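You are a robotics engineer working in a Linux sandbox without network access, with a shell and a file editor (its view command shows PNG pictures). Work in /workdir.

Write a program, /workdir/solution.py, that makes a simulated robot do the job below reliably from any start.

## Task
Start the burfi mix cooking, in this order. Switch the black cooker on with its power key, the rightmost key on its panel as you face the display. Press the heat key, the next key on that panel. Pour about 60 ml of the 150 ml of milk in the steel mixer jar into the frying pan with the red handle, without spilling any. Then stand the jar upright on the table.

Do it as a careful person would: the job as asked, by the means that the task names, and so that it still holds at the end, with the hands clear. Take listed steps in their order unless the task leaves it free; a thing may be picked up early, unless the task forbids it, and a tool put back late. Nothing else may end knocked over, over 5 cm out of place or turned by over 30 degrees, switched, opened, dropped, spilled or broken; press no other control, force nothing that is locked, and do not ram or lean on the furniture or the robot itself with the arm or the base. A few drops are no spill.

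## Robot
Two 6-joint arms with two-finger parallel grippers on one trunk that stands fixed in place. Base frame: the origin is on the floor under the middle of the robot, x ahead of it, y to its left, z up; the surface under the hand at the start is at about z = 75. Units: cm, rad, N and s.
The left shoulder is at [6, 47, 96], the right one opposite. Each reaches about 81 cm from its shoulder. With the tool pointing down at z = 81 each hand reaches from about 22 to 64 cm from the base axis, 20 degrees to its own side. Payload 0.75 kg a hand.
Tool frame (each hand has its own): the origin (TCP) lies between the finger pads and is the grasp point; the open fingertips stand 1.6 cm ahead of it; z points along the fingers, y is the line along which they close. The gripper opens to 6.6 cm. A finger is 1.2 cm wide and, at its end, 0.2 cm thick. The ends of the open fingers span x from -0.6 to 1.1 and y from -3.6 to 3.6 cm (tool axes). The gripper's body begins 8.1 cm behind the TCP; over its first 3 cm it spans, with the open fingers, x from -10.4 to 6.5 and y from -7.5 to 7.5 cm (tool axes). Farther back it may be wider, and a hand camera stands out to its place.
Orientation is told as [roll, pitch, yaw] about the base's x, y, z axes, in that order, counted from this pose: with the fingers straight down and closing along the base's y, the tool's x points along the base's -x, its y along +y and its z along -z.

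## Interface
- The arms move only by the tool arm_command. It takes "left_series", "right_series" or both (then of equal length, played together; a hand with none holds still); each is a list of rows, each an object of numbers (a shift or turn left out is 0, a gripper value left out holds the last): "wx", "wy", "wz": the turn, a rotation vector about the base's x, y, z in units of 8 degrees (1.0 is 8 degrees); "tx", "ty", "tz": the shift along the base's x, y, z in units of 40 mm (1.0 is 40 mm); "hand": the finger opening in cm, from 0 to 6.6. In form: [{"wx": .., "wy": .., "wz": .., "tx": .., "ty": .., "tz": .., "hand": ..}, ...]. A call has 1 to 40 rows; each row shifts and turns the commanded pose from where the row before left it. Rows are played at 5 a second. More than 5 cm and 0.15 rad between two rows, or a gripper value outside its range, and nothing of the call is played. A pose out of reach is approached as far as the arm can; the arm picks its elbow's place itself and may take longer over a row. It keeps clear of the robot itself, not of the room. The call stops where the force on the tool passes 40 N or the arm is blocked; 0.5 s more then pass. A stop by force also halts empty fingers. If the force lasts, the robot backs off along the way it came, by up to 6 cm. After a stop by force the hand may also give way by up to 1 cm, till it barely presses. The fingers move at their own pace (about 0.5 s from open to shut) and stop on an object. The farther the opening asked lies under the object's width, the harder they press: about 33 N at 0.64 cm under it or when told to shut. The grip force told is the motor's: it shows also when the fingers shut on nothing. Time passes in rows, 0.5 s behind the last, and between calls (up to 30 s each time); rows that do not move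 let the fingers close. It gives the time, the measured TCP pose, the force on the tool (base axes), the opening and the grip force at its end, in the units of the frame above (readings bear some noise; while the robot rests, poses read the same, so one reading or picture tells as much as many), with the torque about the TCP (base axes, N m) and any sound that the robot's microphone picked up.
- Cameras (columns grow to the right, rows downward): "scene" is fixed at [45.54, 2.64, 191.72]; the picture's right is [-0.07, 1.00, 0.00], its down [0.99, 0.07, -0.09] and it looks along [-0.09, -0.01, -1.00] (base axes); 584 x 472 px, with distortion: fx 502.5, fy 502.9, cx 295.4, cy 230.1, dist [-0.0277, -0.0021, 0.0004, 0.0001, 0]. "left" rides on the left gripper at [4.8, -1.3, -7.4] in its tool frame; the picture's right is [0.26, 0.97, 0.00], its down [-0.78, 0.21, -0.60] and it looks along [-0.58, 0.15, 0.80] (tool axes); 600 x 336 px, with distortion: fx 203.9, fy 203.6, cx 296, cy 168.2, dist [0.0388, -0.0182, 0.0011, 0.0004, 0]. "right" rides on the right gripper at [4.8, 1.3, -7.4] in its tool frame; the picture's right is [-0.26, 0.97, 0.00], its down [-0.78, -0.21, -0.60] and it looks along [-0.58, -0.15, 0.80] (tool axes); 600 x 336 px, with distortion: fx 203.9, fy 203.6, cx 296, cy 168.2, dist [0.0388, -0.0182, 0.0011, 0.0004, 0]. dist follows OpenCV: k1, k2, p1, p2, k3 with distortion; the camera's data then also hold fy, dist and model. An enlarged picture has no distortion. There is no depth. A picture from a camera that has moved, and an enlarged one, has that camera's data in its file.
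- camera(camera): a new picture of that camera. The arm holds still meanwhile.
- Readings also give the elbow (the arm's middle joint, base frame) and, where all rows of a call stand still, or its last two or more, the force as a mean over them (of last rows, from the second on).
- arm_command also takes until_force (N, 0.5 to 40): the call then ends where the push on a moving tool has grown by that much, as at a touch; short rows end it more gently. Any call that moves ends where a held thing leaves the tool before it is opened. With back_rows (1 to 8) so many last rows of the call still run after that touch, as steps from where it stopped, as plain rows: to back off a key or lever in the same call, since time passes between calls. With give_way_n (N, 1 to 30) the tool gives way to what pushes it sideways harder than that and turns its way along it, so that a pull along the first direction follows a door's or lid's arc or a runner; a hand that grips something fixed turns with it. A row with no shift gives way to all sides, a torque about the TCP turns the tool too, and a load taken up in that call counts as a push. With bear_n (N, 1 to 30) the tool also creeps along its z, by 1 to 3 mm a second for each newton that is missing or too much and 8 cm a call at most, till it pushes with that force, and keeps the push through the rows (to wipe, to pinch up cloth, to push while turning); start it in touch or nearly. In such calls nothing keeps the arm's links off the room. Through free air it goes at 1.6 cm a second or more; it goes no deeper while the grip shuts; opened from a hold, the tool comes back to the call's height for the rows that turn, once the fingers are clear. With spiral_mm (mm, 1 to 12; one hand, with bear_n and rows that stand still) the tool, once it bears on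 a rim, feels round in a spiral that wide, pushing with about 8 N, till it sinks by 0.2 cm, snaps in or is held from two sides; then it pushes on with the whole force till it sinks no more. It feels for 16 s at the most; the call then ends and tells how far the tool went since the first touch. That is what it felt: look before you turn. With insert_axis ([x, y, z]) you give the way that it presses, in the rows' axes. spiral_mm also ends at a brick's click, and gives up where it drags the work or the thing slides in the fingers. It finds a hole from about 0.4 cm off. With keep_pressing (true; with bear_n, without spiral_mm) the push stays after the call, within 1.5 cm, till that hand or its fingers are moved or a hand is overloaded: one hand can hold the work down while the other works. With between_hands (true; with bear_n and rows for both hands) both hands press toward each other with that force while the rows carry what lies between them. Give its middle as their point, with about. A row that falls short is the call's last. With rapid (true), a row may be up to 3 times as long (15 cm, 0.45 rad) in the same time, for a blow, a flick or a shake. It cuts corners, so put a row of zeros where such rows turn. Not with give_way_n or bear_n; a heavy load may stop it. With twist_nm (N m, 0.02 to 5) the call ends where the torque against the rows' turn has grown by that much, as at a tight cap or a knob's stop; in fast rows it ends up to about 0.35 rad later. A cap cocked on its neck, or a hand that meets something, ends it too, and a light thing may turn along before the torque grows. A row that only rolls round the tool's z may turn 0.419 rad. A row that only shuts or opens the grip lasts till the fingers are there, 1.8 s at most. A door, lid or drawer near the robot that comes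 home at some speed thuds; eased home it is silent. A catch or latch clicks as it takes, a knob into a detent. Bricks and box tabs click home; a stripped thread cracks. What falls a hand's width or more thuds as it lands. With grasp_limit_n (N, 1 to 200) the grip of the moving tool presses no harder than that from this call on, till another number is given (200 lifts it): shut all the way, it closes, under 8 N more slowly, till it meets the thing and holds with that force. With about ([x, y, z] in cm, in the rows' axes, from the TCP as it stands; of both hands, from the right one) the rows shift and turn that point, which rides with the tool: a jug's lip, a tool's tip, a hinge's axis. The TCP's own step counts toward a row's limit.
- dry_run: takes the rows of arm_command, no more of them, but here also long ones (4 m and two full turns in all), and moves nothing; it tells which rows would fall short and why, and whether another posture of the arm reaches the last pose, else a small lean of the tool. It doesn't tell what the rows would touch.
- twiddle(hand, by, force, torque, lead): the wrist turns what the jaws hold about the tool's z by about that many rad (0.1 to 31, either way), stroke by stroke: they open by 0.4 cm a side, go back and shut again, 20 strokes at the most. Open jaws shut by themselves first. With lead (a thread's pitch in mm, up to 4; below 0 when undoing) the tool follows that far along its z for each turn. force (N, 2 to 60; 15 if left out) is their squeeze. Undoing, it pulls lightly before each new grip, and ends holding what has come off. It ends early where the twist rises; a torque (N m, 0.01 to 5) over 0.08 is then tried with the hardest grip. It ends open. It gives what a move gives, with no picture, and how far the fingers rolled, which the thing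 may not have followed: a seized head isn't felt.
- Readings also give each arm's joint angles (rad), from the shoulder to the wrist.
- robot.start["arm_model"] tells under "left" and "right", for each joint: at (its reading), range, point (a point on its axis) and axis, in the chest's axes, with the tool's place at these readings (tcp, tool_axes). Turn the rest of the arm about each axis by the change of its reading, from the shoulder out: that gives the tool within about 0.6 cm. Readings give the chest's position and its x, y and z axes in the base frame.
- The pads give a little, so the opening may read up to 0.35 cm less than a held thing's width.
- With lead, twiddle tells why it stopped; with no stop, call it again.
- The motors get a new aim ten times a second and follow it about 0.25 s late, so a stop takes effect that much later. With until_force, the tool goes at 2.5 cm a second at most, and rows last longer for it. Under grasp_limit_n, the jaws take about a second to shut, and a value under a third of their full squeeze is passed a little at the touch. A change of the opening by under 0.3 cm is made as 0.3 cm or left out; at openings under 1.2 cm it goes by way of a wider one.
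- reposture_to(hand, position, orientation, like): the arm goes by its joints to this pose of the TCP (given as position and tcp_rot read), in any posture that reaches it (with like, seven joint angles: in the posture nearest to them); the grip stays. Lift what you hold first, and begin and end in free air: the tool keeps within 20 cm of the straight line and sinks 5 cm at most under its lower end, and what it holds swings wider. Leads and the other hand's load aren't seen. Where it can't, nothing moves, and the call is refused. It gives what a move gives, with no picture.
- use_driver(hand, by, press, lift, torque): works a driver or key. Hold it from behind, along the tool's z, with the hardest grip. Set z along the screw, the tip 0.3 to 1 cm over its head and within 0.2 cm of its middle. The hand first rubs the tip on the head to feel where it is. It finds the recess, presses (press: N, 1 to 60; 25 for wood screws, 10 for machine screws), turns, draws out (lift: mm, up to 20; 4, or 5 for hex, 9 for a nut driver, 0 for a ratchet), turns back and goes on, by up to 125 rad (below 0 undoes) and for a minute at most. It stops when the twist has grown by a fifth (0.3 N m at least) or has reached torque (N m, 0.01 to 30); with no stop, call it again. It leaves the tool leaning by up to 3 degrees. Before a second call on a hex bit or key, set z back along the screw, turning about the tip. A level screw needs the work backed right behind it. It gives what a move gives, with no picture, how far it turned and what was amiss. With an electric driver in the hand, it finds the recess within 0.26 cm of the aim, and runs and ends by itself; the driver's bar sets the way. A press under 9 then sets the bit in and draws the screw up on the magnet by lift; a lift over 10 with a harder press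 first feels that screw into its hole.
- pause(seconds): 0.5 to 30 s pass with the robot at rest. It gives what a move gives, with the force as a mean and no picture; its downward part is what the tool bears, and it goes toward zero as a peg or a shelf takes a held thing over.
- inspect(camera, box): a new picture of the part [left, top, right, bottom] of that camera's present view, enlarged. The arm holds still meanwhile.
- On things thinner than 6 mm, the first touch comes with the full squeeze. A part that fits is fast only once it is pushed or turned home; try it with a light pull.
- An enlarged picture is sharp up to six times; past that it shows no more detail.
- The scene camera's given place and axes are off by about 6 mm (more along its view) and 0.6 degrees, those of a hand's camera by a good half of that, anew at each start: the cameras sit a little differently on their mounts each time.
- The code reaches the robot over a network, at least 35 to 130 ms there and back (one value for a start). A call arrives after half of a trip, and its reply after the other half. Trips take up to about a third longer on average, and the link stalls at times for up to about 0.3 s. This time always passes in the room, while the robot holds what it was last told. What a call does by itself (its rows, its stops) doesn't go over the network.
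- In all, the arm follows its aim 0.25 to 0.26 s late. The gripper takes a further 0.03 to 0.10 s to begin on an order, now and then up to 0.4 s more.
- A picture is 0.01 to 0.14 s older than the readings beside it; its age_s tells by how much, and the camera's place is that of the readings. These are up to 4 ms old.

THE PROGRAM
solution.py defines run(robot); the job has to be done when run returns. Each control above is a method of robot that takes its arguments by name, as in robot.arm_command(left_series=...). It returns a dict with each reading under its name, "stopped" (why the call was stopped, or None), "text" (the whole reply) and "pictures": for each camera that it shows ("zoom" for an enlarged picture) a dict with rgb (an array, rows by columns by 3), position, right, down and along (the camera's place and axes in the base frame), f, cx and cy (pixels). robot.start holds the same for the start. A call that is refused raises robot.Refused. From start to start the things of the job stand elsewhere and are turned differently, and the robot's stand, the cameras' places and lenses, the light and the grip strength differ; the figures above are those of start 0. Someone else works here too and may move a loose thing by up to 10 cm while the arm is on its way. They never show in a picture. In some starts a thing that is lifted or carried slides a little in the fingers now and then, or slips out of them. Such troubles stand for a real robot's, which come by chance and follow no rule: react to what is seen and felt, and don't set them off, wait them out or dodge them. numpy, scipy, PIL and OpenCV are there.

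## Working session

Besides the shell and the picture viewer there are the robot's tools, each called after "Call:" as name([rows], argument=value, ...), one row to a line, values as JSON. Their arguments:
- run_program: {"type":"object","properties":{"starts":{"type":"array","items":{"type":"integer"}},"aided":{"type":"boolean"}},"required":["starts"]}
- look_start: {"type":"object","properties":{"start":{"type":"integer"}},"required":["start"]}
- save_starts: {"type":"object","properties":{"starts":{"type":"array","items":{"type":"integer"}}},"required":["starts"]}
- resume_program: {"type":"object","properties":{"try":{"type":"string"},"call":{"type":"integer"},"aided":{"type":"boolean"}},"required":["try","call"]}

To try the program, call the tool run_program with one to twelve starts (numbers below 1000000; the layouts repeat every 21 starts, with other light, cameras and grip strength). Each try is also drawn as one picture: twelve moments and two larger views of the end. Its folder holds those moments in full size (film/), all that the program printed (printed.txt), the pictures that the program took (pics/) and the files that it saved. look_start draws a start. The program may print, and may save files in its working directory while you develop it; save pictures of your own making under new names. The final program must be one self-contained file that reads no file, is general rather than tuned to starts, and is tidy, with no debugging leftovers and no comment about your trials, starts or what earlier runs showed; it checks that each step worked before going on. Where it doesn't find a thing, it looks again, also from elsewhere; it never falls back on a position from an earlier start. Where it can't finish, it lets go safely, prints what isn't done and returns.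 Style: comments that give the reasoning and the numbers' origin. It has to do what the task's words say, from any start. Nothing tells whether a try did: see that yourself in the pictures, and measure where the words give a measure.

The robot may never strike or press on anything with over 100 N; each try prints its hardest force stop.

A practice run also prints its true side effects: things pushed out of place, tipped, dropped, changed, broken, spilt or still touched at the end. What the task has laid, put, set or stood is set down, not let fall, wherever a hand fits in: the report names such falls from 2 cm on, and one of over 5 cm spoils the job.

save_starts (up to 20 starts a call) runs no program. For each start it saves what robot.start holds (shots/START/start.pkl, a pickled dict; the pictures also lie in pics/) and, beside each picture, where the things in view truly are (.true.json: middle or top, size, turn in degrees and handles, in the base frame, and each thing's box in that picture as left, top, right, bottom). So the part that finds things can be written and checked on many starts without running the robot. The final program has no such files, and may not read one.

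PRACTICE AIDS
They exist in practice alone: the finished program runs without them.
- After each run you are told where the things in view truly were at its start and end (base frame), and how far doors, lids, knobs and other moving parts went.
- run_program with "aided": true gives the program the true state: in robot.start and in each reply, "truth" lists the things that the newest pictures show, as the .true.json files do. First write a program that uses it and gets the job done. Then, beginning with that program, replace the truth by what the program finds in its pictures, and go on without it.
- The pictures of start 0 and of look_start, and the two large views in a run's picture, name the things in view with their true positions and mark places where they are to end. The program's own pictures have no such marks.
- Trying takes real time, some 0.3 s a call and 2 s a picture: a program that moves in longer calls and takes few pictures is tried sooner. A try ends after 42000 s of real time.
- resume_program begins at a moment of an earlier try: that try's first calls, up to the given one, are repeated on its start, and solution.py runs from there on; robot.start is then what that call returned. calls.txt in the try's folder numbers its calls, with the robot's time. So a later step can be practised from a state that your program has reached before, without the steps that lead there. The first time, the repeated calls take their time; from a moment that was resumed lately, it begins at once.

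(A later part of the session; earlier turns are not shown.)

```bash
cd /workdir/dev; cat p/e_arm.py p/f_keys.py
```

```text
# -------------------------------------------------------------------------------------- arms

def ease(count):
    """Fractions of a move, one to a row, that start and end softly."""
    return 0.5 - 0.5 * np.cos(np.pi * np.arange(1, count + 1) / count)


def zoom(robot, camera, whole, points):
    """An enlarged picture of the part of the camera's whole view that shows these points."""
    pixels = np.clip(whole.pixel(points), 0, whole.size)
    low, high = pixels.min(0), pixels.max(0)
    half = whole.size / 2 * max(((high - low) / whole.size).max(), 1 / 6)
    middle = np.clip((low + high) / 2, half, whole.size - half)
    box = [int(edge) for edge in np.r_[middle - half, middle + half]]
    return robot.inspect(camera=camera, box=box)["pictures"]["zoom"]


def overhead(robot, points=None):
    """The overhead camera's whole view, or an enlarged one of these points."""
    whole = View(robot.camera(camera="scene")["pictures"]["scene"])
    return whole if points is None else View(zoom(robot, "scene", whole, points))


class Arm:
    """One arm with its camera. A pose is the TCP's place and the tool's axes as columns."""

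    def __init__(self, robot, side):
        self.robot, self.side = robot, side
        self.reply = robot.start
        self.aim = self.pose()              # rows count from the commanded pose, so keep it
        self.mount = np.zeros(3)            # the error in the camera's given place, tool axes
        self.lens = View(robot.camera(camera=side)["pictures"][side])
        self.lens_pose = self.pose()

    def read(self, name):
        return np.array(self.reply[f"{self.side}_{name}"], float)

    def pose(self):
        return self.read("position"), Rotation.from_euler("xyz", self.read("tcp_rot")).as_matrix() @ TOOL_DOWN

    def play(self, poses, widths=(), **options):
        """Go through the poses, a row each. False if the arm was stopped or fell short."""
        rows = []
        for place, axes in poses:
            step = np.r_[(place - self.aim[0]) / 4, turn_of(axes @ self.aim[1].T) / np.radians(8)]
            rows.append(dict(zip(("tx", "ty", "tz", "wx", "wy", "wz"), map(float, step))))
            self.aim = place, axes
        for row, width in zip(rows, widths):
            row["hand"] = float(width)
        for first in range(0, len(rows), 40):
            self.reply = self.robot.arm_command(**{self.side + "_series": rows[first:first + 40]}, **options)
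            if self.reply["stopped"] or "out of reach" in self.reply["text"]:
                self.aim = self.pose()
                return False
        return True

    def path(self, place, axes, speed, pivot=np.zeros(3)):
        """Poses from the aim to the given one; the tool's point pivot goes straight, at speed cm/s."""
        start, end = self.aim[0] + self.aim[1] @ pivot, place + axes @ pivot
        swing = turn_of(axes @ self.aim[1].T)
        # An eased move peaks at 1.57 times its mean rate; a radian is given the time of 20 cm.
        seconds = 1.57 * max(length(end - start), 20 * length(swing)) / speed
        frames = [(f, turn(f * swing) @ self.aim[1]) for f in ease(max(2, int(np.ceil(5 * seconds))))]
        return [(start + f * (end - start) - frame @ pivot, frame) for f, frame in frames]

    def move(self, place, axes, speed=14, widths=(), pivot=np.zeros(3)):
        """Move through free air. Friction alone can trip the force stop, so one stop is forgiven."""
        for _ in range(2):
            if self.play(self.path(place, axes, speed, pivot), widths):
                return
            if "left the tool" in str(self.reply["stopped"]):
                raise Slipped
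        raise Trouble(f"the {self.side} arm can't go on: {self.reply['stopped'] or 'out of reach'}")

    def corrected(self, place, axes):
        """The command that would bring the soft joints to this pose, by what they lag now."""
        now_place, now_axes = self.pose()
        return place + self.aim[0] - now_place, axes @ now_axes.T @ self.aim[1]

    def grip(self, *widths):
        return self.play([self.aim] * len(widths), widths)

    def look(self, points=None):
        """The camera's whole view, or an enlarged one of these points, less the fingers."""
        place, axes = self.pose()
        if points is None:
            picture = self.robot.camera(camera=self.side)["pictures"][self.side]
        else:
            as_then = self.lens_pose[0] + ((points - place) @ axes - self.mount) @ self.lens_pose[1].T
            picture = zoom(self.robot, self.side, self.lens, as_then)
        view = View(picture, axes @ self.mount)
        for side in (-1, 1):
            finger = (FINGER[FINGER[:, 2] > -5] + [0.1, self.read("width") / 2, 0]) * [1, side, 1]
            view.cover(place + finger @ axes.T)
        return view

    def park(self):
        """Stand high and to the side, out of the overhead camera's way, with the fingers open."""
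        place, axes = self.aim
        self.move(np.r_[place[:2], max(place[2], PARK_Z - 6)], axes)
        self.move(np.array([24, 58 if self.side == "left" else -42, PARK_Z]), TOOL_DOWN, 20, [6.6])

    def find_fingers(self):
        """The camera sits up to 9 mm off its given place; the open fingers show by how much."""
        for _ in range(3):
            place, axes = self.pose()
            view = View(self.robot.camera(camera=self.side)["pictures"][self.side])
            offset, score = fit_fingers(view, place, axes, self.read("width"))
            DBG['fingers'] = offset, score
            if score > 1.25:                # true fits give 1.35 and more
                self.mount = -offset
                return
            self.move(self.aim[0] + [4, 0, 0], self.aim[1])     # for another background
        print(f"The {self.side} fingers don't show clearly; its camera's place is taken as given.")


# -------------------------------------------------------------------------------------- keys

KEY_LEAN = np.radians(20)   # leaned so, the fingers' corner that the camera sees is the lowest


def survey(robot, arms):
    """The pan's middle and handle, the key pair and the cooker's yaw, from above or from a hand."""
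    for view in views_of_worktop(robot, arms[1]):
        pan = find_pan(view)
        cooker = pan and find_cooker(view, pan[0])
        if cooker:
            middle, yaw = cooker
            # Either end could be the panel: the key rings tell.
            for way in (yaw, yaw + np.pi):
                guess = middle + turn(way * UP) @ KEY_PAIR
                keys = find_keys(overhead(robot, guess + 7 * RING), guess, way, 3)
                if keys:                    # the range is poor from up there: back onto the glass
                    ray = keys[0] - view.place
                    return pan, view.place + ray * (GLASS_Z - view.place[2]) / ray[2], keys[1]
            return pan, middle + turn(yaw * UP) @ KEY_PAIR, yaw
    raise Trouble("the cooker with the red-handled pan wasn't found")


def views_of_worktop(robot, arm):
    """The overhead view, and after it the hand's views from a few places on its side."""
    yield overhead(robot)
    for y in (22, 2, 40):
        arm.move(np.array([28, y if arm.side == "left" else -y, 112]), turn([0, 0.35, 0]) @ TOOL_DOWN)
        yield arm.look()
    arm.park()


def key_postures(pan, key):
    """Tool axes for pressing, with the most room from the pan and its handle first."""
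    middle, handle = pan
    body = [(x, y, -8.1) for x in np.linspace(-10.4, 6.5, 6) for y in np.linspace(-7.5, 7.5, 6)]
    hand = np.r_[body, FINGER, FINGER * [1, -1, 1]] - FINGERTIP
    bar = middle + np.linspace(PAN_R * level(handle), HANDLE_END * level(handle) + 2 * UP, 12)

    def posture(yaw):
        return turn(yaw * UP) @ turn([0, -KEY_LEAN, 0]) @ TOOL_DOWN

    def merit(yaw):
        points = (key + hand @ posture(yaw).T)[:, None]
        room = min(length(points - middle - PAN_R * RING).min(), length(points - bar).min() - 1.6)
        return min(room, 3.0) - 0.3 * abs(yaw - 0.5)    # the wrist is at ease near 0.5 rad

    yaws = sorted(np.arange(-0.7, 1.8, 0.1), key=merit, reverse=True)
    DBG['yaws'] = [(round(y, 1), round(merit(y), 1)) for y in yaws[:3]]
    chosen = []
    for yaw in yaws:                        # far enough apart to get out of a lamp's glare
        if merit(yaw) > min(1.0, merit(yaws[0]) - 0.1) and all(abs(yaw - y) > 0.35 for y in chosen):
            chosen.append(yaw)
    return [posture(yaw) for yaw in chosen]


class Panel:
    """The cooker's keys as one hand sees and presses them."""

    def __init__(self, arm, pan, middle, yaw):
        self.arm, self.middle, self.yaw = arm, middle, yaw
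        self.window = middle + turn(yaw * UP) @ DISPLAY     # as the overhead camera has it
        postures = key_postures(pan, self.key(HEAT))
        for self.axes in postures + postures[:1]:
            arm.move(self.above(0, 14), self.axes, 20, [0])
            arm.move(self.above(0, 6), self.axes)
            if self.sight(4.5):
                return
            arm.move(self.above(0, 14), self.axes)
        raise Trouble("the keys weren't found")

    def key(self, which):
        return self.middle + which * level(self.yaw + np.pi / 2)

    def above(self, which, height):
        return self.key(which) + height * UP - self.axes @ FINGERTIP

    def sight(self, doubt):
        found = find_keys(self.arm.look(self.middle + (doubt + 2.5) * RING), self.middle, self.yaw, doubt)
        if found:
            self.middle, self.yaw = found
        return bool(found)

    def push(self, which, force):
        """Bring the fingertip down on a key and off it again. True if the key clicked.

        The readings' errors hardly change over the last centimetres, so a low look that the
        fingers or a glare spoil can be done without.
        """
        arm = self.arm
        for height in (2.0, 1.0):
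            self.sight(1.0)
            arm.move(arm.corrected(self.above(which, height), self.axes)[0], arm.aim[1], 4)
        DBG['miss'] = arm.pose()[0] + arm.pose()[1] @ FINGERTIP - self.key(which)
        place, axes = arm.aim
        # The arm yields about a centimetre to 12 N, so the rows may go that far below the key.
        down = [(place - depth * UP, axes) for depth in np.arange(0.25, 1.6 + force / 12, 0.25)]
        back = [(down[-1][0] + rise * UP, axes) for rise in (1.0, 2.0, 3.0)]
        arm.play(down + back, until_force=force, back_rows=len(back))
        arm.aim = arm.pose()
        return "click" in arm.reply["text"]

    def display(self, which):
        """With the hand over a key: where the display's window is lit, and where it shows dark."""
        self.arm.move(*self.arm.corrected(self.above(which, 3.5), self.axes), 8)
        view = overhead(self.arm.robot, self.window + 4 * RING)
        r, g, _ = np.moveaxis(view.colours(grid(self.window, 0.8, 15)), -1, 0)
        return r > 170, (r < 110) & (r > 1.5 * g)

    def press(self, which):
        """Press a key until it has worked, and no oftener: the power key also switches off.

        It has worked when the display changes. Where the pan or the arm hides the display, the
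        key's click has to do.
        """
        lit_before, dark = self.display(which)
        in_view = (lit_before | dark).mean() > 0.8 and dark.mean() > 0.3
        for force in (10, 16, 24):
            clicked = self.push(which, force)
            lit, dark = self.display(which)
            changed = (lit != lit_before).mean() > 0.1
            DBG.setdefault('press', []).append((force, DBG['miss'], clicked, in_view, (lit != lit_before).mean(), dark.mean()))
            if in_view and changed or clicked and not (which == POWER and dark.mean() > 0.95):
                return
        raise Trouble("a key doesn't answer")

    def leave(self):
        self.arm.move(self.above(0, 14), self.axes)
        self.arm.park()
```

```bash
cd /workdir/dev; cat p/g_pour.py hook.py x2.py tp.py v1.py
```

```text
# --------------------------------------------------------------------------------------- jar

# The jar's axes and mouth in the tool's, as it is taken. The pads lie flat on the wall, which
# flares by 5 degrees; 8 degrees of lean toward the camera bring the wrist nearer when pouring.
TAKEN_AXES = turn([np.radians(-5), 0, 0]) @ turn([0, np.radians(-8), 0]) @ TOOL_DOWN
PINCH = np.array([0.2, 0.0, -1.6])          # where the rim passes between the fingers
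TAKEN_MOUTH = PINCH - RIM_R * TAKEN_AXES[:, 1]
LIP = level(np.radians(-35))                # jar axes: the side that pours, opposite the camera

SHOULDER = np.array([6.0, 47.0, 96.0])
WRIST = np.array([0.0, 0.0, -20.0])         # tool axes
WRIST_REACH = 56.5                          # of 60.6; nearer to full stretch the force reading runs wild
CARRY_Z = HANDLE_Z + 2.5                    # heights of the jar's lowest point
POUR_Z = MIX_Z + 3.0
BRIM_TILT = np.radians(37)                  # short of the first drop
GAUGE_TILT = np.radians(26)                 # the milk lies still and well below the lip


class Jar:
    """The jar as one hand sees, takes, tips and sets it down."""

    def __init__(self, robot, arm):
        self.robot, self.arm = robot, arm
        self.mouth = self.axes = None       # base frame while it stands, tool frame while held
        self.up = UP                        # true up, in the frame of the readings
        self.ml = None
        self.spot = None                    # the pose in which it was taken; None if not held

    # Standing on the table.

    def inspect(self, guess):
        """Look at the spot from 20 cm, askew, and measure the jar if it is there or nearby."""
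        arm = self.arm
        arm.move(guess + [-5, 0, 14], TOOL_DOWN, 20, [6.6])
        for mouth, _ in find_jars(arm.look(), guess, 16):
            if length(mouth - guess) > 4:
                arm.move(mouth + [-5, 0, 14], TOOL_DOWN)
                mouth = find_jars(arm.look(), mouth, 7)[0][0]
            view = arm.look(mouth + 7 * RING)
            mouth, axes, rim_score = fit_rim(view, mouth, np.eye(3), 0.8, 0.05)
            ml, _, milk_score = fit_milk(view, mouth, axes, self.ml or 150, axes[:, 2], 30, 0.01)
            DBG['inspect'] = mouth, rim_score, ml, milk_score
            if rim_score > 1.0 and milk_score > 0.9 and abs(mouth[2] - TABLE_Z - JAR_H) < 2.5:
                self.mouth, self.axes = mouth, axes
                return ml
        return None

    def locate(self):
        """Find the jar and return how much milk it holds."""
        for view in views_of_worktop(self.robot, self.arm):
            for guess, score in find_jars(view, *WORKTOP):
                if score > 0.7 and length(guess[:2] - SHOULDER[:2]) < 55:
                    ml = self.inspect(guess)
                    if ml:
                        return ml
        raise Trouble("the jar of milk wasn't found standing on the table")

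    def follow(self):
        """Measure the standing jar again from near by. False if it is no longer there."""
        view = self.arm.look(self.mouth + 6.5 * RING)
        mouth, axes, score = fit_rim(view, self.mouth, self.axes, 0.6, 0.02)
        DBG['follow'] = mouth - self.mouth, score
        there = score > 1.0 and length(mouth - self.mouth) < 3
        if there:
            self.mouth, self.axes = mouth, axes
        return there

    def reach_for(self):
        """Straddle the wall and shut the fingers. False, with the hand clear, if that fails."""
        arm = self.arm
        axes = self.axes @ TAKEN_AXES.T
        arm.move(self.mouth - axes @ TAKEN_MOUTH + 5.5 * UP, axes, 10)
        for height in (1.0, 0.0):
            if not self.follow():
                break
            place, _ = arm.corrected(self.mouth - axes @ TAKEN_MOUTH + height * UP, axes)
            if not arm.play(arm.path(place, axes, 5)):
                break
        else:
            # Shut slowly: a knock on the wall sets the milk sloshing.
            arm.grip(*np.arange(6.0, 1.0, -0.35), 0, 0, 0, 0)
            if 0.1 < arm.read("width") < 1.0:
                place, axes = self.spot = arm.pose()
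                self.up = self.level_there = self.axes[:, 2]
                self.stood_at = self.mouth
                self.mouth, self.axes = (self.mouth - place) @ axes, axes.T @ self.axes
                return True
        self.let_go()
        return False

    def let_go(self):
        arm = self.arm
        arm.grip(*np.linspace(max(1.2, arm.read("width")), 6.6, 7))
        self.spot = None
        arm.move(arm.aim[0] + 8 * UP, arm.aim[1], 8)

    # In the hand.

    def check_hold(self, play):
        """Measure how the jar sits in the fingers; it may have turned by play (rad)."""
        place, axes = self.arm.pose()
        if self.arm.read("width") < 0.1:
            raise Slipped
        view = self.arm.look(place + (self.mouth + 5.2 * RING @ self.axes.T) @ axes.T)
        mouth, frame, score = fit_rim(view, place + axes @ self.mouth, axes @ self.axes,
                                      0.3, play, hinge=place + axes @ PINCH)
        self.mouth, self.axes = (mouth - place) @ axes, axes.T @ frame
        DBG['hold'] = self.mouth, np.degrees(turn_of(self.axes @ TAKEN_AXES.T)), score
        return view, mouth, frame

    def gauge(self, doubt_ml, doubt_slope):
        view, mouth, frame = self.check_hold(0.04)
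        ml, up, score = fit_milk(view, mouth, frame, self.ml, self.up, doubt_ml, doubt_slope)
        DBG['gauge'] = ml, np.degrees(up - self.up), np.degrees(np.arccos(up @ frame[:, 2])), score
        return ml, up, score

    def upright(self):
        """The turn from true level axes to those of the readings."""
        return turn(np.cross(UP, self.up))

    def tipped(self, pan, tilt, height):
        """The tool's pose with the jar tipped over the pan and its lowest point at height.

        The wrist lies beyond the mouth, so the mouth points to the shoulder's side to leave it
        in reach: 58 degrees off the straight line, which keeps the last two joints off their
        limits. The foot stays 4 cm behind the pan's middle, so that both the stream and
        what runs down the outside fall well within the pan.
        """
        way = bearing(SHOULDER - pan) - np.radians(58)
        frame = self.upright() @ turn(way * UP) @ turn([0, tilt, 0]) @ turn(-bearing(LIP) * UP)
        axes = frame @ self.axes.T
        foot = np.r_[pan[:2], height] - 4.0 * level(way)
        place = foot - frame @ (FOOT_R * LIP - JAR_H * UP) - axes @ self.mouth
        out = place + axes @ WRIST - SHOULDER
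        beyond = length(out[:2]) - np.sqrt(WRIST_REACH ** 2 - out[2] ** 2)
        return place - max(beyond, 0) * level(bearing(out)), axes

    def carry(self, place, axes, speed=10):
        self.arm.move(place, axes, speed, pivot=self.mouth - JAR_H / 2 * self.axes[:, 2])

    def tilt(self):
        return float(np.arccos(self.up @ self.arm.pose()[1] @ self.axes[:, 2]))

    def tip(self, pan, peak, rate, hold):
        """Tip the jar from the gauging pose to peak and back. Returns the tilt that it reached."""
        arm = self.arm
        # The joints' lag depends on the way they move, so read it on the way, before milk flows.
        arm.play([self.tipped(pan, GAUGE_TILT + f * (BRIM_TILT - GAUGE_TILT), POUR_Z + 3.5 - 2 * f)
                  for f in ease(8)])
        now_place, now_axes = arm.pose()
        shift, swing = arm.aim[0] - now_place, turn_of(arm.aim[1] @ now_axes.T)
        DBG['lag'] = -shift, np.degrees(self.tilt() - BRIM_TILT)

        def command(tilt, height, share):
            place, axes = self.tipped(pan, tilt, height)
            return place + share * shift, turn(share * swing) @ axes

        rows = [command(BRIM_TILT + f * (peak - BRIM_TILT), POUR_Z + 1.5 * (1 - f), f)
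                for f in ease(max(3, round(5 * (peak - BRIM_TILT) / rate)))]
        arm.play(rows + rows[-1:] * round(5 * hold))
        reached = self.tilt()
        DBG['peak'] = np.degrees(reached), arm.pose()[0] - self.tipped(pan, peak, POUR_Z)[0]
        DBG.get('at peak', lambda: 0)()
        # The shoulder's slack lets the jar sink as the motion turns round: rise first.
        arm.play([command(peak + f * (GAUGE_TILT - peak), POUR_Z + min(3.5, 1.5 * (row + 1)), 1 - f)
                  for row, f in enumerate(ease(8))])
        return reached

    def take(self):
        for _ in range(4):
            ml = self.locate()
            if self.reach_for():
                self.ml = ml
                place, axes = self.arm.aim
                self.carry(place + (CARRY_Z + 1.5 - TABLE_Z) * UP, axes, 8)
                self.check_hold(0.06)
                return
            self.arm.park()
        raise Trouble("the jar couldn't be taken")

    def stand(self):
        """Set the jar down where it stood and open the fingers once the table bears it."""
        arm = self.arm
        frame = self.spot[1] @ self.axes
        axes = turn(np.cross(frame[:, 2], self.level_there)) @ self.spot[1]
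        place = self.stood_at - axes @ self.mouth
        self.carry(place + (CARRY_Z + 1.5 - TABLE_Z) * UP, axes, 14)
        self.carry(place + 4 * UP, axes, 12)
        self.carry(*arm.corrected(place + 1.5 * UP, axes), 5)
        free_lag, free_force = arm.pose()[0][2] - arm.aim[0][2], arm.read("force")[2]
        for _ in range(10):
            arm.play([(arm.aim[0] - 0.5 * UP, arm.aim[1])])
            DBG.setdefault('down', []).append((round(arm.pose()[0][2] - place[2], 2), round(arm.pose()[0][2] - arm.aim[0][2] - free_lag, 2), round(arm.read("force")[2] - free_force, 1)))
            if arm.pose()[0][2] - arm.aim[0][2] - free_lag > 0.75 or arm.read("force")[2] - free_force > 8:
                break
        self.let_go()


import pickle
np.set_printoptions(precision=2, suppress=True, linewidth=200)
class Spy:
    def __init__(s,r): s.r=r; s.start=r.start; s.Refused=r.Refused; s.log=[]; s.last=r.start; s.tag=''; s.truth={t['name']:t for t in r.start.get('truth',[])}; s.n=0
    def __getattr__(s,name):
        def call(**kw):
            r=getattr(s.r,name)(**kw); s.n+=1
            for t in r.get('truth',[]): s.truth[t['name']]=t
            if 'left_position' in r: s.last=r
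            for c,p in r.get('pictures',{}).items():
                s.log.append(dict(tag=s.tag,n=s.n,cam=kw.get('camera'),pic=p,read={k:v for k,v in s.last.items() if k not in('pictures','text','truth','arm_model')},truth=r.get('truth')))
            if r.get('stopped') and 'until_force' not in kw or 'out of reach' in r.get('text',''): print('!!',s.n,s.tag,extra(r))
            return r
        return call
    def save(s): pickle.dump(s.log,open('log.pkl','wb'))
def extra(r): return [l for l in r['text'].split('\n') if not l.startswith(('left_','right_','time','chest','left joints','right joints'))]
def fmt(x):
    if isinstance(x,(tuple,list)): return '('+' '.join(fmt(y) for y in x)+')'
    if isinstance(x,np.ndarray) and x.ndim: return '['+' '.join(f'{y:.1f}' for y in x.ravel())+']'
    return f'{float(x):.2f}'.rstrip('0').rstrip('.') if isinstance(x,(float,np.floating,np.ndarray)) else str(x)
def say(*a): print(*[fmt(x) for x in a])
def run(robot):
    spy=Spy(robot)
    try: go(spy)
    except (Trouble,Slipped) as e: print('TROUBLE',spy.tag,repr(e))
    finally: spy.save()
def go(r):
    left,right=Arm(r,'left'),Arm(r,'right')
    for a in(left,right): a.park(); a.find_fingers()
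    pan,mid,yaw=survey(r,(left,right)); r.tag='keys'
    P=Panel(right,pan,mid,yaw)
    for k in(POWER,HEAT): P.press(k)
    P.leave(); say(DBG['yaws'][0],DBG['press'])
    J=Jar(r,left); r.tag='jar'
    def info(t):
        j=r.truth['mixer jar']; p,R=left.pose(); say(t,DBG['hold'],DBG.get('gauge',''),'true',j['tilt'],'lagz',(p-left.aim[0])[2],'w',left.read('width'))
    J.take(); say(DBG['inspect'][1:],DBG['follow']); info('lifted')
    r.tag='8'; J.carry(*J.tipped(pan[0],.15,CARRY_Z+1.5)); J.gauge(3,.06); info('8')
    r.tag='26'; J.carry(*J.tipped(pan[0],GAUGE_TILT,POUR_Z+3.5),8); left.grip(*[0]*8); ml,J.up,q=J.gauge(3,.06); info('26'); say(left.read('joint angles'))
    r.tag='26b'; left.grip(*[0]*8); ml,J.up,q=J.gauge(3,.04); info('26b')
    r.tag='back'; J.carry(*J.tipped(pan[0],.15,CARRY_Z+2.5)); J.stand(); say(DBG['down'][-2:])
    r.tag='end'; say('ml',J.inspect(J.stood_at))
import glob,types,pickle,sys,time,os
import numpy as np,cv2
from kin import truth,start,bowl,rpy,ik,fk
from mont import mont
np.set_printoptions(precision=2, suppress=True, linewidth=170)
src=''.join(open(f).read() for f in sorted(glob.glob('/workdir/dev/p/*.py')))
S=types.ModuleType('S'); exec(compile(src,'sol','exec'),S.__dict__); open('/tmp/sol','w').write(src)
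def logs(run): return pickle.load(open(glob.glob(f'/workdir/runs/{run}*/log.pkl')[0],'rb'))
def draw(pic,tag,curves=(),g=.7,k=1):
    im=(255*(pic['rgb'][:,:,::-1]/255.)**g).astype(np.uint8).copy()
    if k!=1: im=cv2.resize(im,None,fx=k,fy=k,interpolation=cv2.INTER_CUBIC if k>1 else cv2.INTER_AREA)
    for px,col in curves:
        for p in ((px.reshape(-1,2)+.5)*k-.5):
            if np.all(abs(p)<2000): cv2.circle(im,(int(p[0]*16),int(p[1]*16)),8,col,-1,cv2.LINE_AA,4)
    cv2.putText(im,tag,(3,14),0,.5,(0,255,255),1); return im
def thing(l,n): return [t for t in l['truth'] if t['name']==n][0]
from tp import *
# usage: v1.py run cols scale gamma tagprefix[:cam]...   (or indices)
L=logs(sys.argv[1]); ims=[]
if len(sys.argv)==2: print(*[f"{i}:{l['tag']}/{l['cam'][0]}{'z' if 'dist' not in l['pic'] else ''}" for i,l in enumerate(L)]); sys.exit()
for a in sys.argv[5:]: l=L[int(a)]; ims.append(draw(l['pic'],f"{a} {l['tag']}",g=float(sys.argv[4]),k=float(sys.argv[3])))
mont('/workdir/view/a.png',int(sys.argv[2]),ims)
```

```bash
cd /workdir/runs; ls | tail -12; ls 013_start3; cat 013_start3/printed.txt; cat 013_start3/calls.txt | tail -22; cd ../dev; python v1.py 013_start3; python v1.py 013_start8; cat ../runs/013_start8/printed.txt
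```

```text
011_start2
011_start3
011_start5
011_start9
012_start0
012_start10
013_start0
013_start17
013_start19
013_start3
013_start8
013_start9
calls.txt
film
film.png
log.pkl
pics
printed.txt
solution.py
(0.5 3) ((10 [-0.2 0.1 1.0] True True 0.3 0.64) (10 [-0.1 0.2 1.1] True True 0.24 0.67))
!! 50 jar ['stopped in row 13 (left hand): the held thing left the tool; the commanded pose is now the measured one']
TROUBLE jar Slipped()
29 25.6 s inspect
30 27.6 s arm_command
31 27.7 s inspect
32 28.9 s arm_command
33 32.3 s arm_command
34 33.3 s arm_command
35 33.4 s camera
36 33.5 s inspect
37 35.3 s arm_command
38 36.3 s arm_command
39 39.5 s arm_command
40 39.5 s camera
41 42.9 s arm_command
42 42.9 s camera
43 43.0 s inspect
44 45.8 s arm_command
45 45.9 s inspect
46 48.1 s arm_command
47 48.2 s inspect
48 49.5 s arm_command
49 54.0 s arm_command
50 57.6 s arm_command
0:/l 1:/r 2:/l 3:/r 4:/s 5:/s 6:/sz 7:keys/rz 8:keys/s 9:keys/sz 10:keys/rz 11:keys/rz 12:keys/s 13:keys/sz 14:keys/s 15:keys/sz 16:keys/rz 17:keys/rz 18:keys/s 19:keys/sz 20:jar/s 21:jar/l 22:jar/lz 23:jar/lz 24:jar/lz
0:/l 1:/r 2:/l 3:/r 4:/s 5:/s 6:/sz 7:keys/rz 8:keys/s 9:keys/sz 10:keys/rz 11:keys/rz 12:keys/s 13:keys/sz 14:keys/s 15:keys/sz 16:keys/rz 17:keys/rz 18:keys/s 19:keys/sz 20:jar/s 21:jar/l 22:jar/l 23:jar/lz 24:jar/lz 25:jar/l 26:jar/lz 27:jar/l 28:jar/l 29:jar/lz 30:jar/lz 31:jar/lz 32:jar/lz 33:8/lz 34:26/lz 35:26b/lz 36:end/l 37:end/lz
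(0.5 3) ((10 [-0.2 -0.2 0.9] True True 0.31 0.6) (10 [0.1 0.1 0.9] True True 0.23 0.62))
(1.47 152.14 2.08) ([-0.0 0.2 -0.1] 1.34)
lifted ([0.3 -4.8 -1.1] [-3.8 -1.2 -0.3] 1.74)  true 4 lagz -1.68 w 0.38
8 ([0.4 -4.7 -1.0] [-3.9 -1.2 -0.4] 1.73) (149.98 [2.6 1.5 0.0] 5.14 1.57) true 5 lagz -0.74 w 0.38
26 ([0.3 -4.7 -1.0] [-3.8 -0.9 -0.4] 1.76) (144.22 [1.6 1.2 0.0] 23.13 1.54) true 22 lagz -0.49 w 0.38
[0.8 0.6 0.0 0.9 0.3 1.1 2.8]
26b ([0.4 -4.7 -0.9] [-3.6 -1.3 -0.3] 1.74) (140.84 [-0.3 -0.5 0.0] 23.18 1.69) true 22 lagz -0.49 w 0.38
((-0.05 0.06 2) (-0.14 0.47 8.2))
ml 150.6
```

```bash
cd /workdir/runs; cat 011_start3/printed.txt | cut -c1-300; tail -15 011_start3/calls.txt | cut -c1-200; ls 013_start3/film
```

```text
PLAN 30 2.1 -1
down left t 8.9 p [32.26 32.22 83.  ] err [-0.06 -0.01  0.54] [-0.3 -0.7  0.4] F [4.0, -0.5, 5.1] w 6.6 0.2 q [0.386, 0.405, 0.0, 1.932, 0.202, 1.288, 0.284]
shut 0.84 0 [-0.7  0.7  0. ]
STOPPED stopped in row 9 (left hand): the held thing left the tool; the commanded pose is now the measured one
lifted read 1.1 true 0 [75.0, 85.2] foot [-13.2  26.4  85.7] cen err [ -2.9   4.3 -10.7] err [0. 0. 0.] [0.38 0.22 0.   1.8  0.2  1.63 0.34] w 0.0 F 5
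12 read 11.2 true 0 [75.0, 85.2] foot [-6.1  2.4 94. ] cen err [ -9.3  34.6 -19.7] err [ 0.3  0.  -1.1] [0.93 0.54 0.   0.98 0.4  1.18 2.72] w 0.0 F 11
28 read 26.7 true 0 [75.0, 85.2] foot [-4.3 -0.9 89.5] cen err [-12.7  36.9 -15.9] err [-0.1  0.  -0.6] [0.84 0.65 0.   0.98 0.66 1.   2.75] w 0.0 F 14
13 17.6 s camera
14 17.7 s inspect
15 25.5 s arm_command
16 29.3 s arm_command
17 29.4 s camera
18 29.5 s inspect
19 32.6 s arm_command
20 36.4 s arm_command
21 36.4 s camera
22 36.5 s inspect
23 36.6 s camera
24 36.7 s inspect
25 42.5 s arm_command
26 42.6 s camera
27 42.7 s inspect
00_0s.png
01_5s.png
02_10s.png
03_15s.png
04_17s.png
05_24s.png
06_25s.png
07_33s.png
08_39s.png
09_40s.png
10_54s.png
11_58s.png
```

View /workdir/runs/013_start3/film.png

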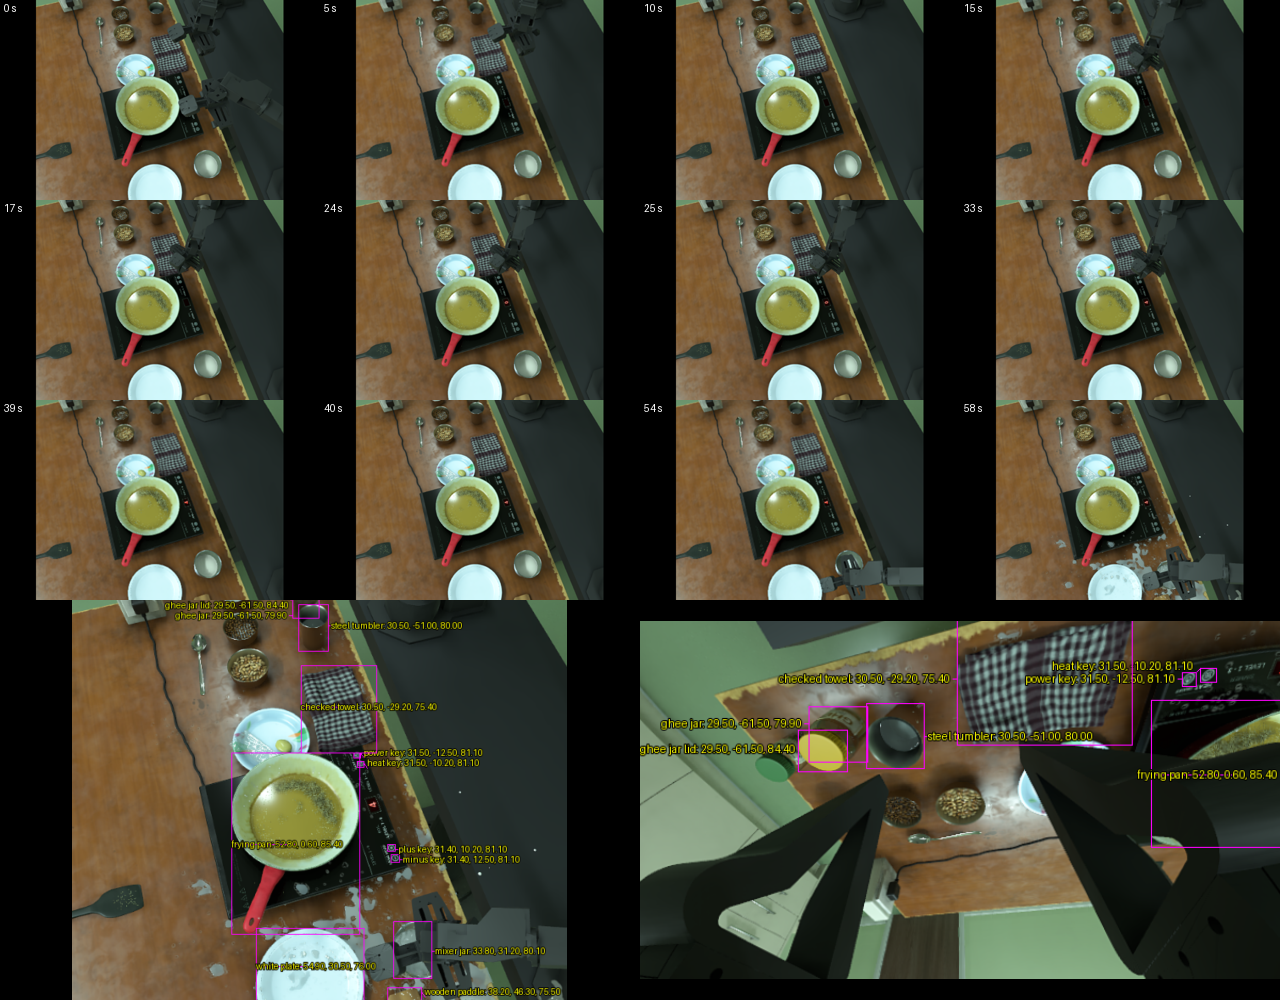

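```bash
cd /workdir/dev; python v1.py 013_start3 3 0.8 0.8 21 22 23 24; ls ../runs/013_start3/pics | tail -12; ls ../runs/011_start3/; grep -v "^ " ../runs/011_start3/calls.txt | head -20
```

```text
040_zoom.json
040_zoom.png
045_scene.json
045_scene.png
047_left.json
047_left.png
048_zoom.json
048_zoom.png
051_zoom.json
051_zoom.png
053_zoom.json
053_zoom.png
calls.txt
film
film.png
log.pkl
pics
printed.txt
solution.py
1 2.4 s arm_command
2 4.6 s arm_command
3 4.7 s camera
4 4.8 s inspect
5 6.4 s arm_command
6 6.5 s camera
7 6.5 s inspect
8 8.9 s arm_command
9 9.0 s camera
10 14.5 s arm_command
11 14.6 s camera
12 17.5 s arm_command
13 17.6 s camera
14 17.7 s inspect
15 25.5 s arm_command
16 29.3 s arm_command
17 29.4 s camera
18 29.5 s inspect
19 32.6 s arm_command
20 36.4 s arm_command
```

View /workdir/view/a.png

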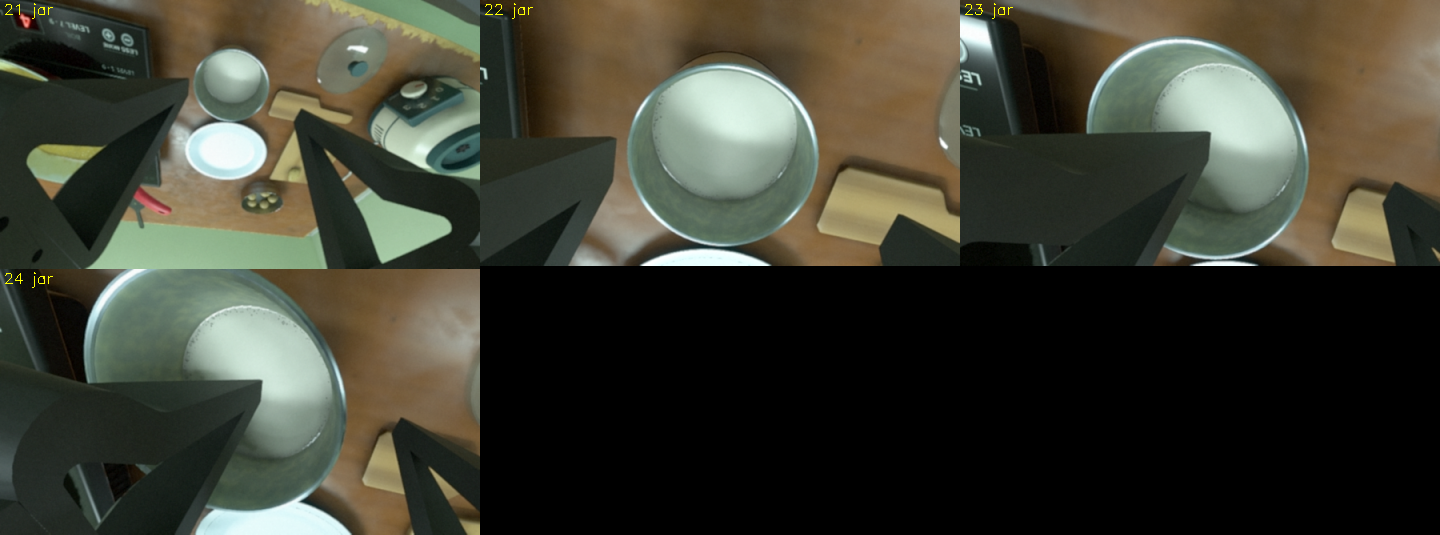

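```bash
cd /workdir/dev; cat e7.py | head -50; python v1.py 013_start8 4 0.55 0.8 20 21 22 23 24 25 26 27 28 29 30 31; cp ../view/a.png ../view/b.png; python v1.py 013_start3 3 0.8 0.8 21 22 23 24
```

```text
def run(robot):
    d=Dev(robot)
    try: go(d)
    except SystemExit: pass
    d.save()
SH=np.array([6,47,96.])
def play(d,h,poses,rest=0):
    rows=[]; pp,RR=d.cmd[h]
    for p,R in poses:
        rows.append(dict(zip(('tx','ty','tz','wx','wy','wz'),map(float,np.r_[(p-pp)/4,logr(R@RR.T)/np.radians(8)])))); pp,RR=p,R
    r=d.note(d.r.arm_command(**{h+'_series':rows+[{'tx':0.}]*rest})); d.cmd[h]=(pp,RR)
    if r['stopped'] or 'out of reach' in r['text']: print('TROUBLE',d.extra(r)); d.show(h); raise SystemExit
    return r
def ease(n): return .5-.5*np.cos(np.pi*np.arange(1,n+1)/n)
def reach(p,R,lim):
    W=p-20*R[:,2]-SH; h=np.linalg.norm(W[:2]); hm=np.sqrt(lim**2-W[2]**2)
    return p-np.r_[W[:2]/h*max(0,h-hm),0]
def go(d):
    t=d.truth['frying pan']; jar=np.array(d.truth['mixer jar']['centre'])
    lam,depth,toff=min(PLAN.items(),key=lambda kv:np.linalg.norm(np.array(kv[0])-np.r_[t['centre'][:2],jar[:2]]))[1]
    print('PLAN',lam,depth,toff); lam=np.radians(lam); beta=np.radians(25)
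    a=np.array([np.sin(lam),0,-np.cos(lam)]); tt=np.array([np.cos(lam),0,np.sin(lam)]); y=np.array([0,1.,0]); u=-np.cos(beta)*y-np.sin(beta)*tt
    B=np.c_[u,np.cross(a,u),a]; RIM=-4.9*y+depth*a+toff*tt; LIP=RIM+B@[4.9,0,0]; FOOT=RIM+B@[4.4,0,-10.2]
    G=np.diag([-1.,1,1])@np.c_[tt,y,a].T
    d.move('right',[24,-42,104],rpy(0,0,0.),step=4)
    top=jar+[0,0,5.1]
    def both(tag):
        v=d.pic('left',tag); c=project(v,d.pose('left')[0]+d.pose('left')[1]@(RIM+B@[.5,0,-4]))[0]
        d.pic('left',tag+' z',np.clip([c[0]-150,c[1]-84,c[0]+150,c[1]+84],0,[600,336,600,336]))
    d.move('left',top-G@RIM+[0,-3,12],G,rest=2); d.zoom('left',top,130,'jar 1')
    j=np.array(d.truth['mixer jar']['centre'])
    if np.linalg.norm(j-jar)>.5: print('jar moved',j); top=j+[0,0,5.1]
    d.move('left',top-G@RIM+[0,0,5.5],G,rest=2); both('above')
    j=np.array(d.truth['mixer jar']['centre'])
    if np.linalg.norm(j+[0,0,5.1]-top)>.5: print('jar moved',j); top=j+[0,0,5.1]; d.move('left',top-G@RIM+[0,0,5.5],G,rest=2)
    d.move('left',d.cmd['left'][0]+top-G@RIM-d.pose('left')[0],G,step=1,rest=2); d.pic('left','down'); d.show('left','down')
    d.note(d.r.arm_command(left_series=[{'hand':float(w)} for w in np.arange(6.2,1.1,-.3)]+[{'hand':0.}]+[{'tx':0.}]*5))
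    d.pic('left','shut'); grasp=d.cmd['left'][0].copy(); print('shut',d.last['left_width'],d.truth['mixer jar']['tilt'],np.array(d.truth['mixer jar']['centre'])+[0,0,5.1]-top)
    t=d.truth['frying pan']; yw=np.radians(t['yaw']); pan=(np.r_[t['centre'][:2],0]+rv([0,0,yw])@[-5.75,-1.05,0])[:2]
    def info(tag):
        p,R=d.pose('left'); j=d.truth['mixer jar']; pc,Rc=d.cmd['left']
        print(tag,'read',np.degrees(np.arccos(min(1,(R@a)[2]))).round(1),'true',j['tilt'],j.get('foot_top_z'),'foot',(p+R@FOOT-[*pan,0]).round(1),'cen err',(np.array(j['centre'])-p-R@(RIM-5.1*a)).round(1),'err',(p-pc).round(1),np.array(d.last['left_joint angles']).round(2),'w',d.last['left_width'],'F',round(np.linalg.norm(d.last['left_force'])))
    d.glide('left',grasp+[0,0,19],rest=15); both('lifted'); info('lifted')
    v=SH[:2]-pan; az=np.arctan2(v[1],v[0])
    def pose(th,m,foot):
        R=rv([0,0,m])@rv([0,np.radians(th),0])@B.T
        return reach(foot-R@FOOT,R,55.5),R
    m1=az-np.radians(80); e=np.array([np.cos(m1),np.sin(m1),0]); f1=np.r_[pan,95]-4*e
    w=G@u; m0=np.arctan2(w[1],w[0]); f0=d.cmd['left'][0]+G@FOOT
    play(d,'left',[pose(12*s,m0+(m1-.2-m0)*s,f0+(f1-f0)*s) for s in ease(36)]); info('12'); d.move('left',rest=15); both('12')
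```

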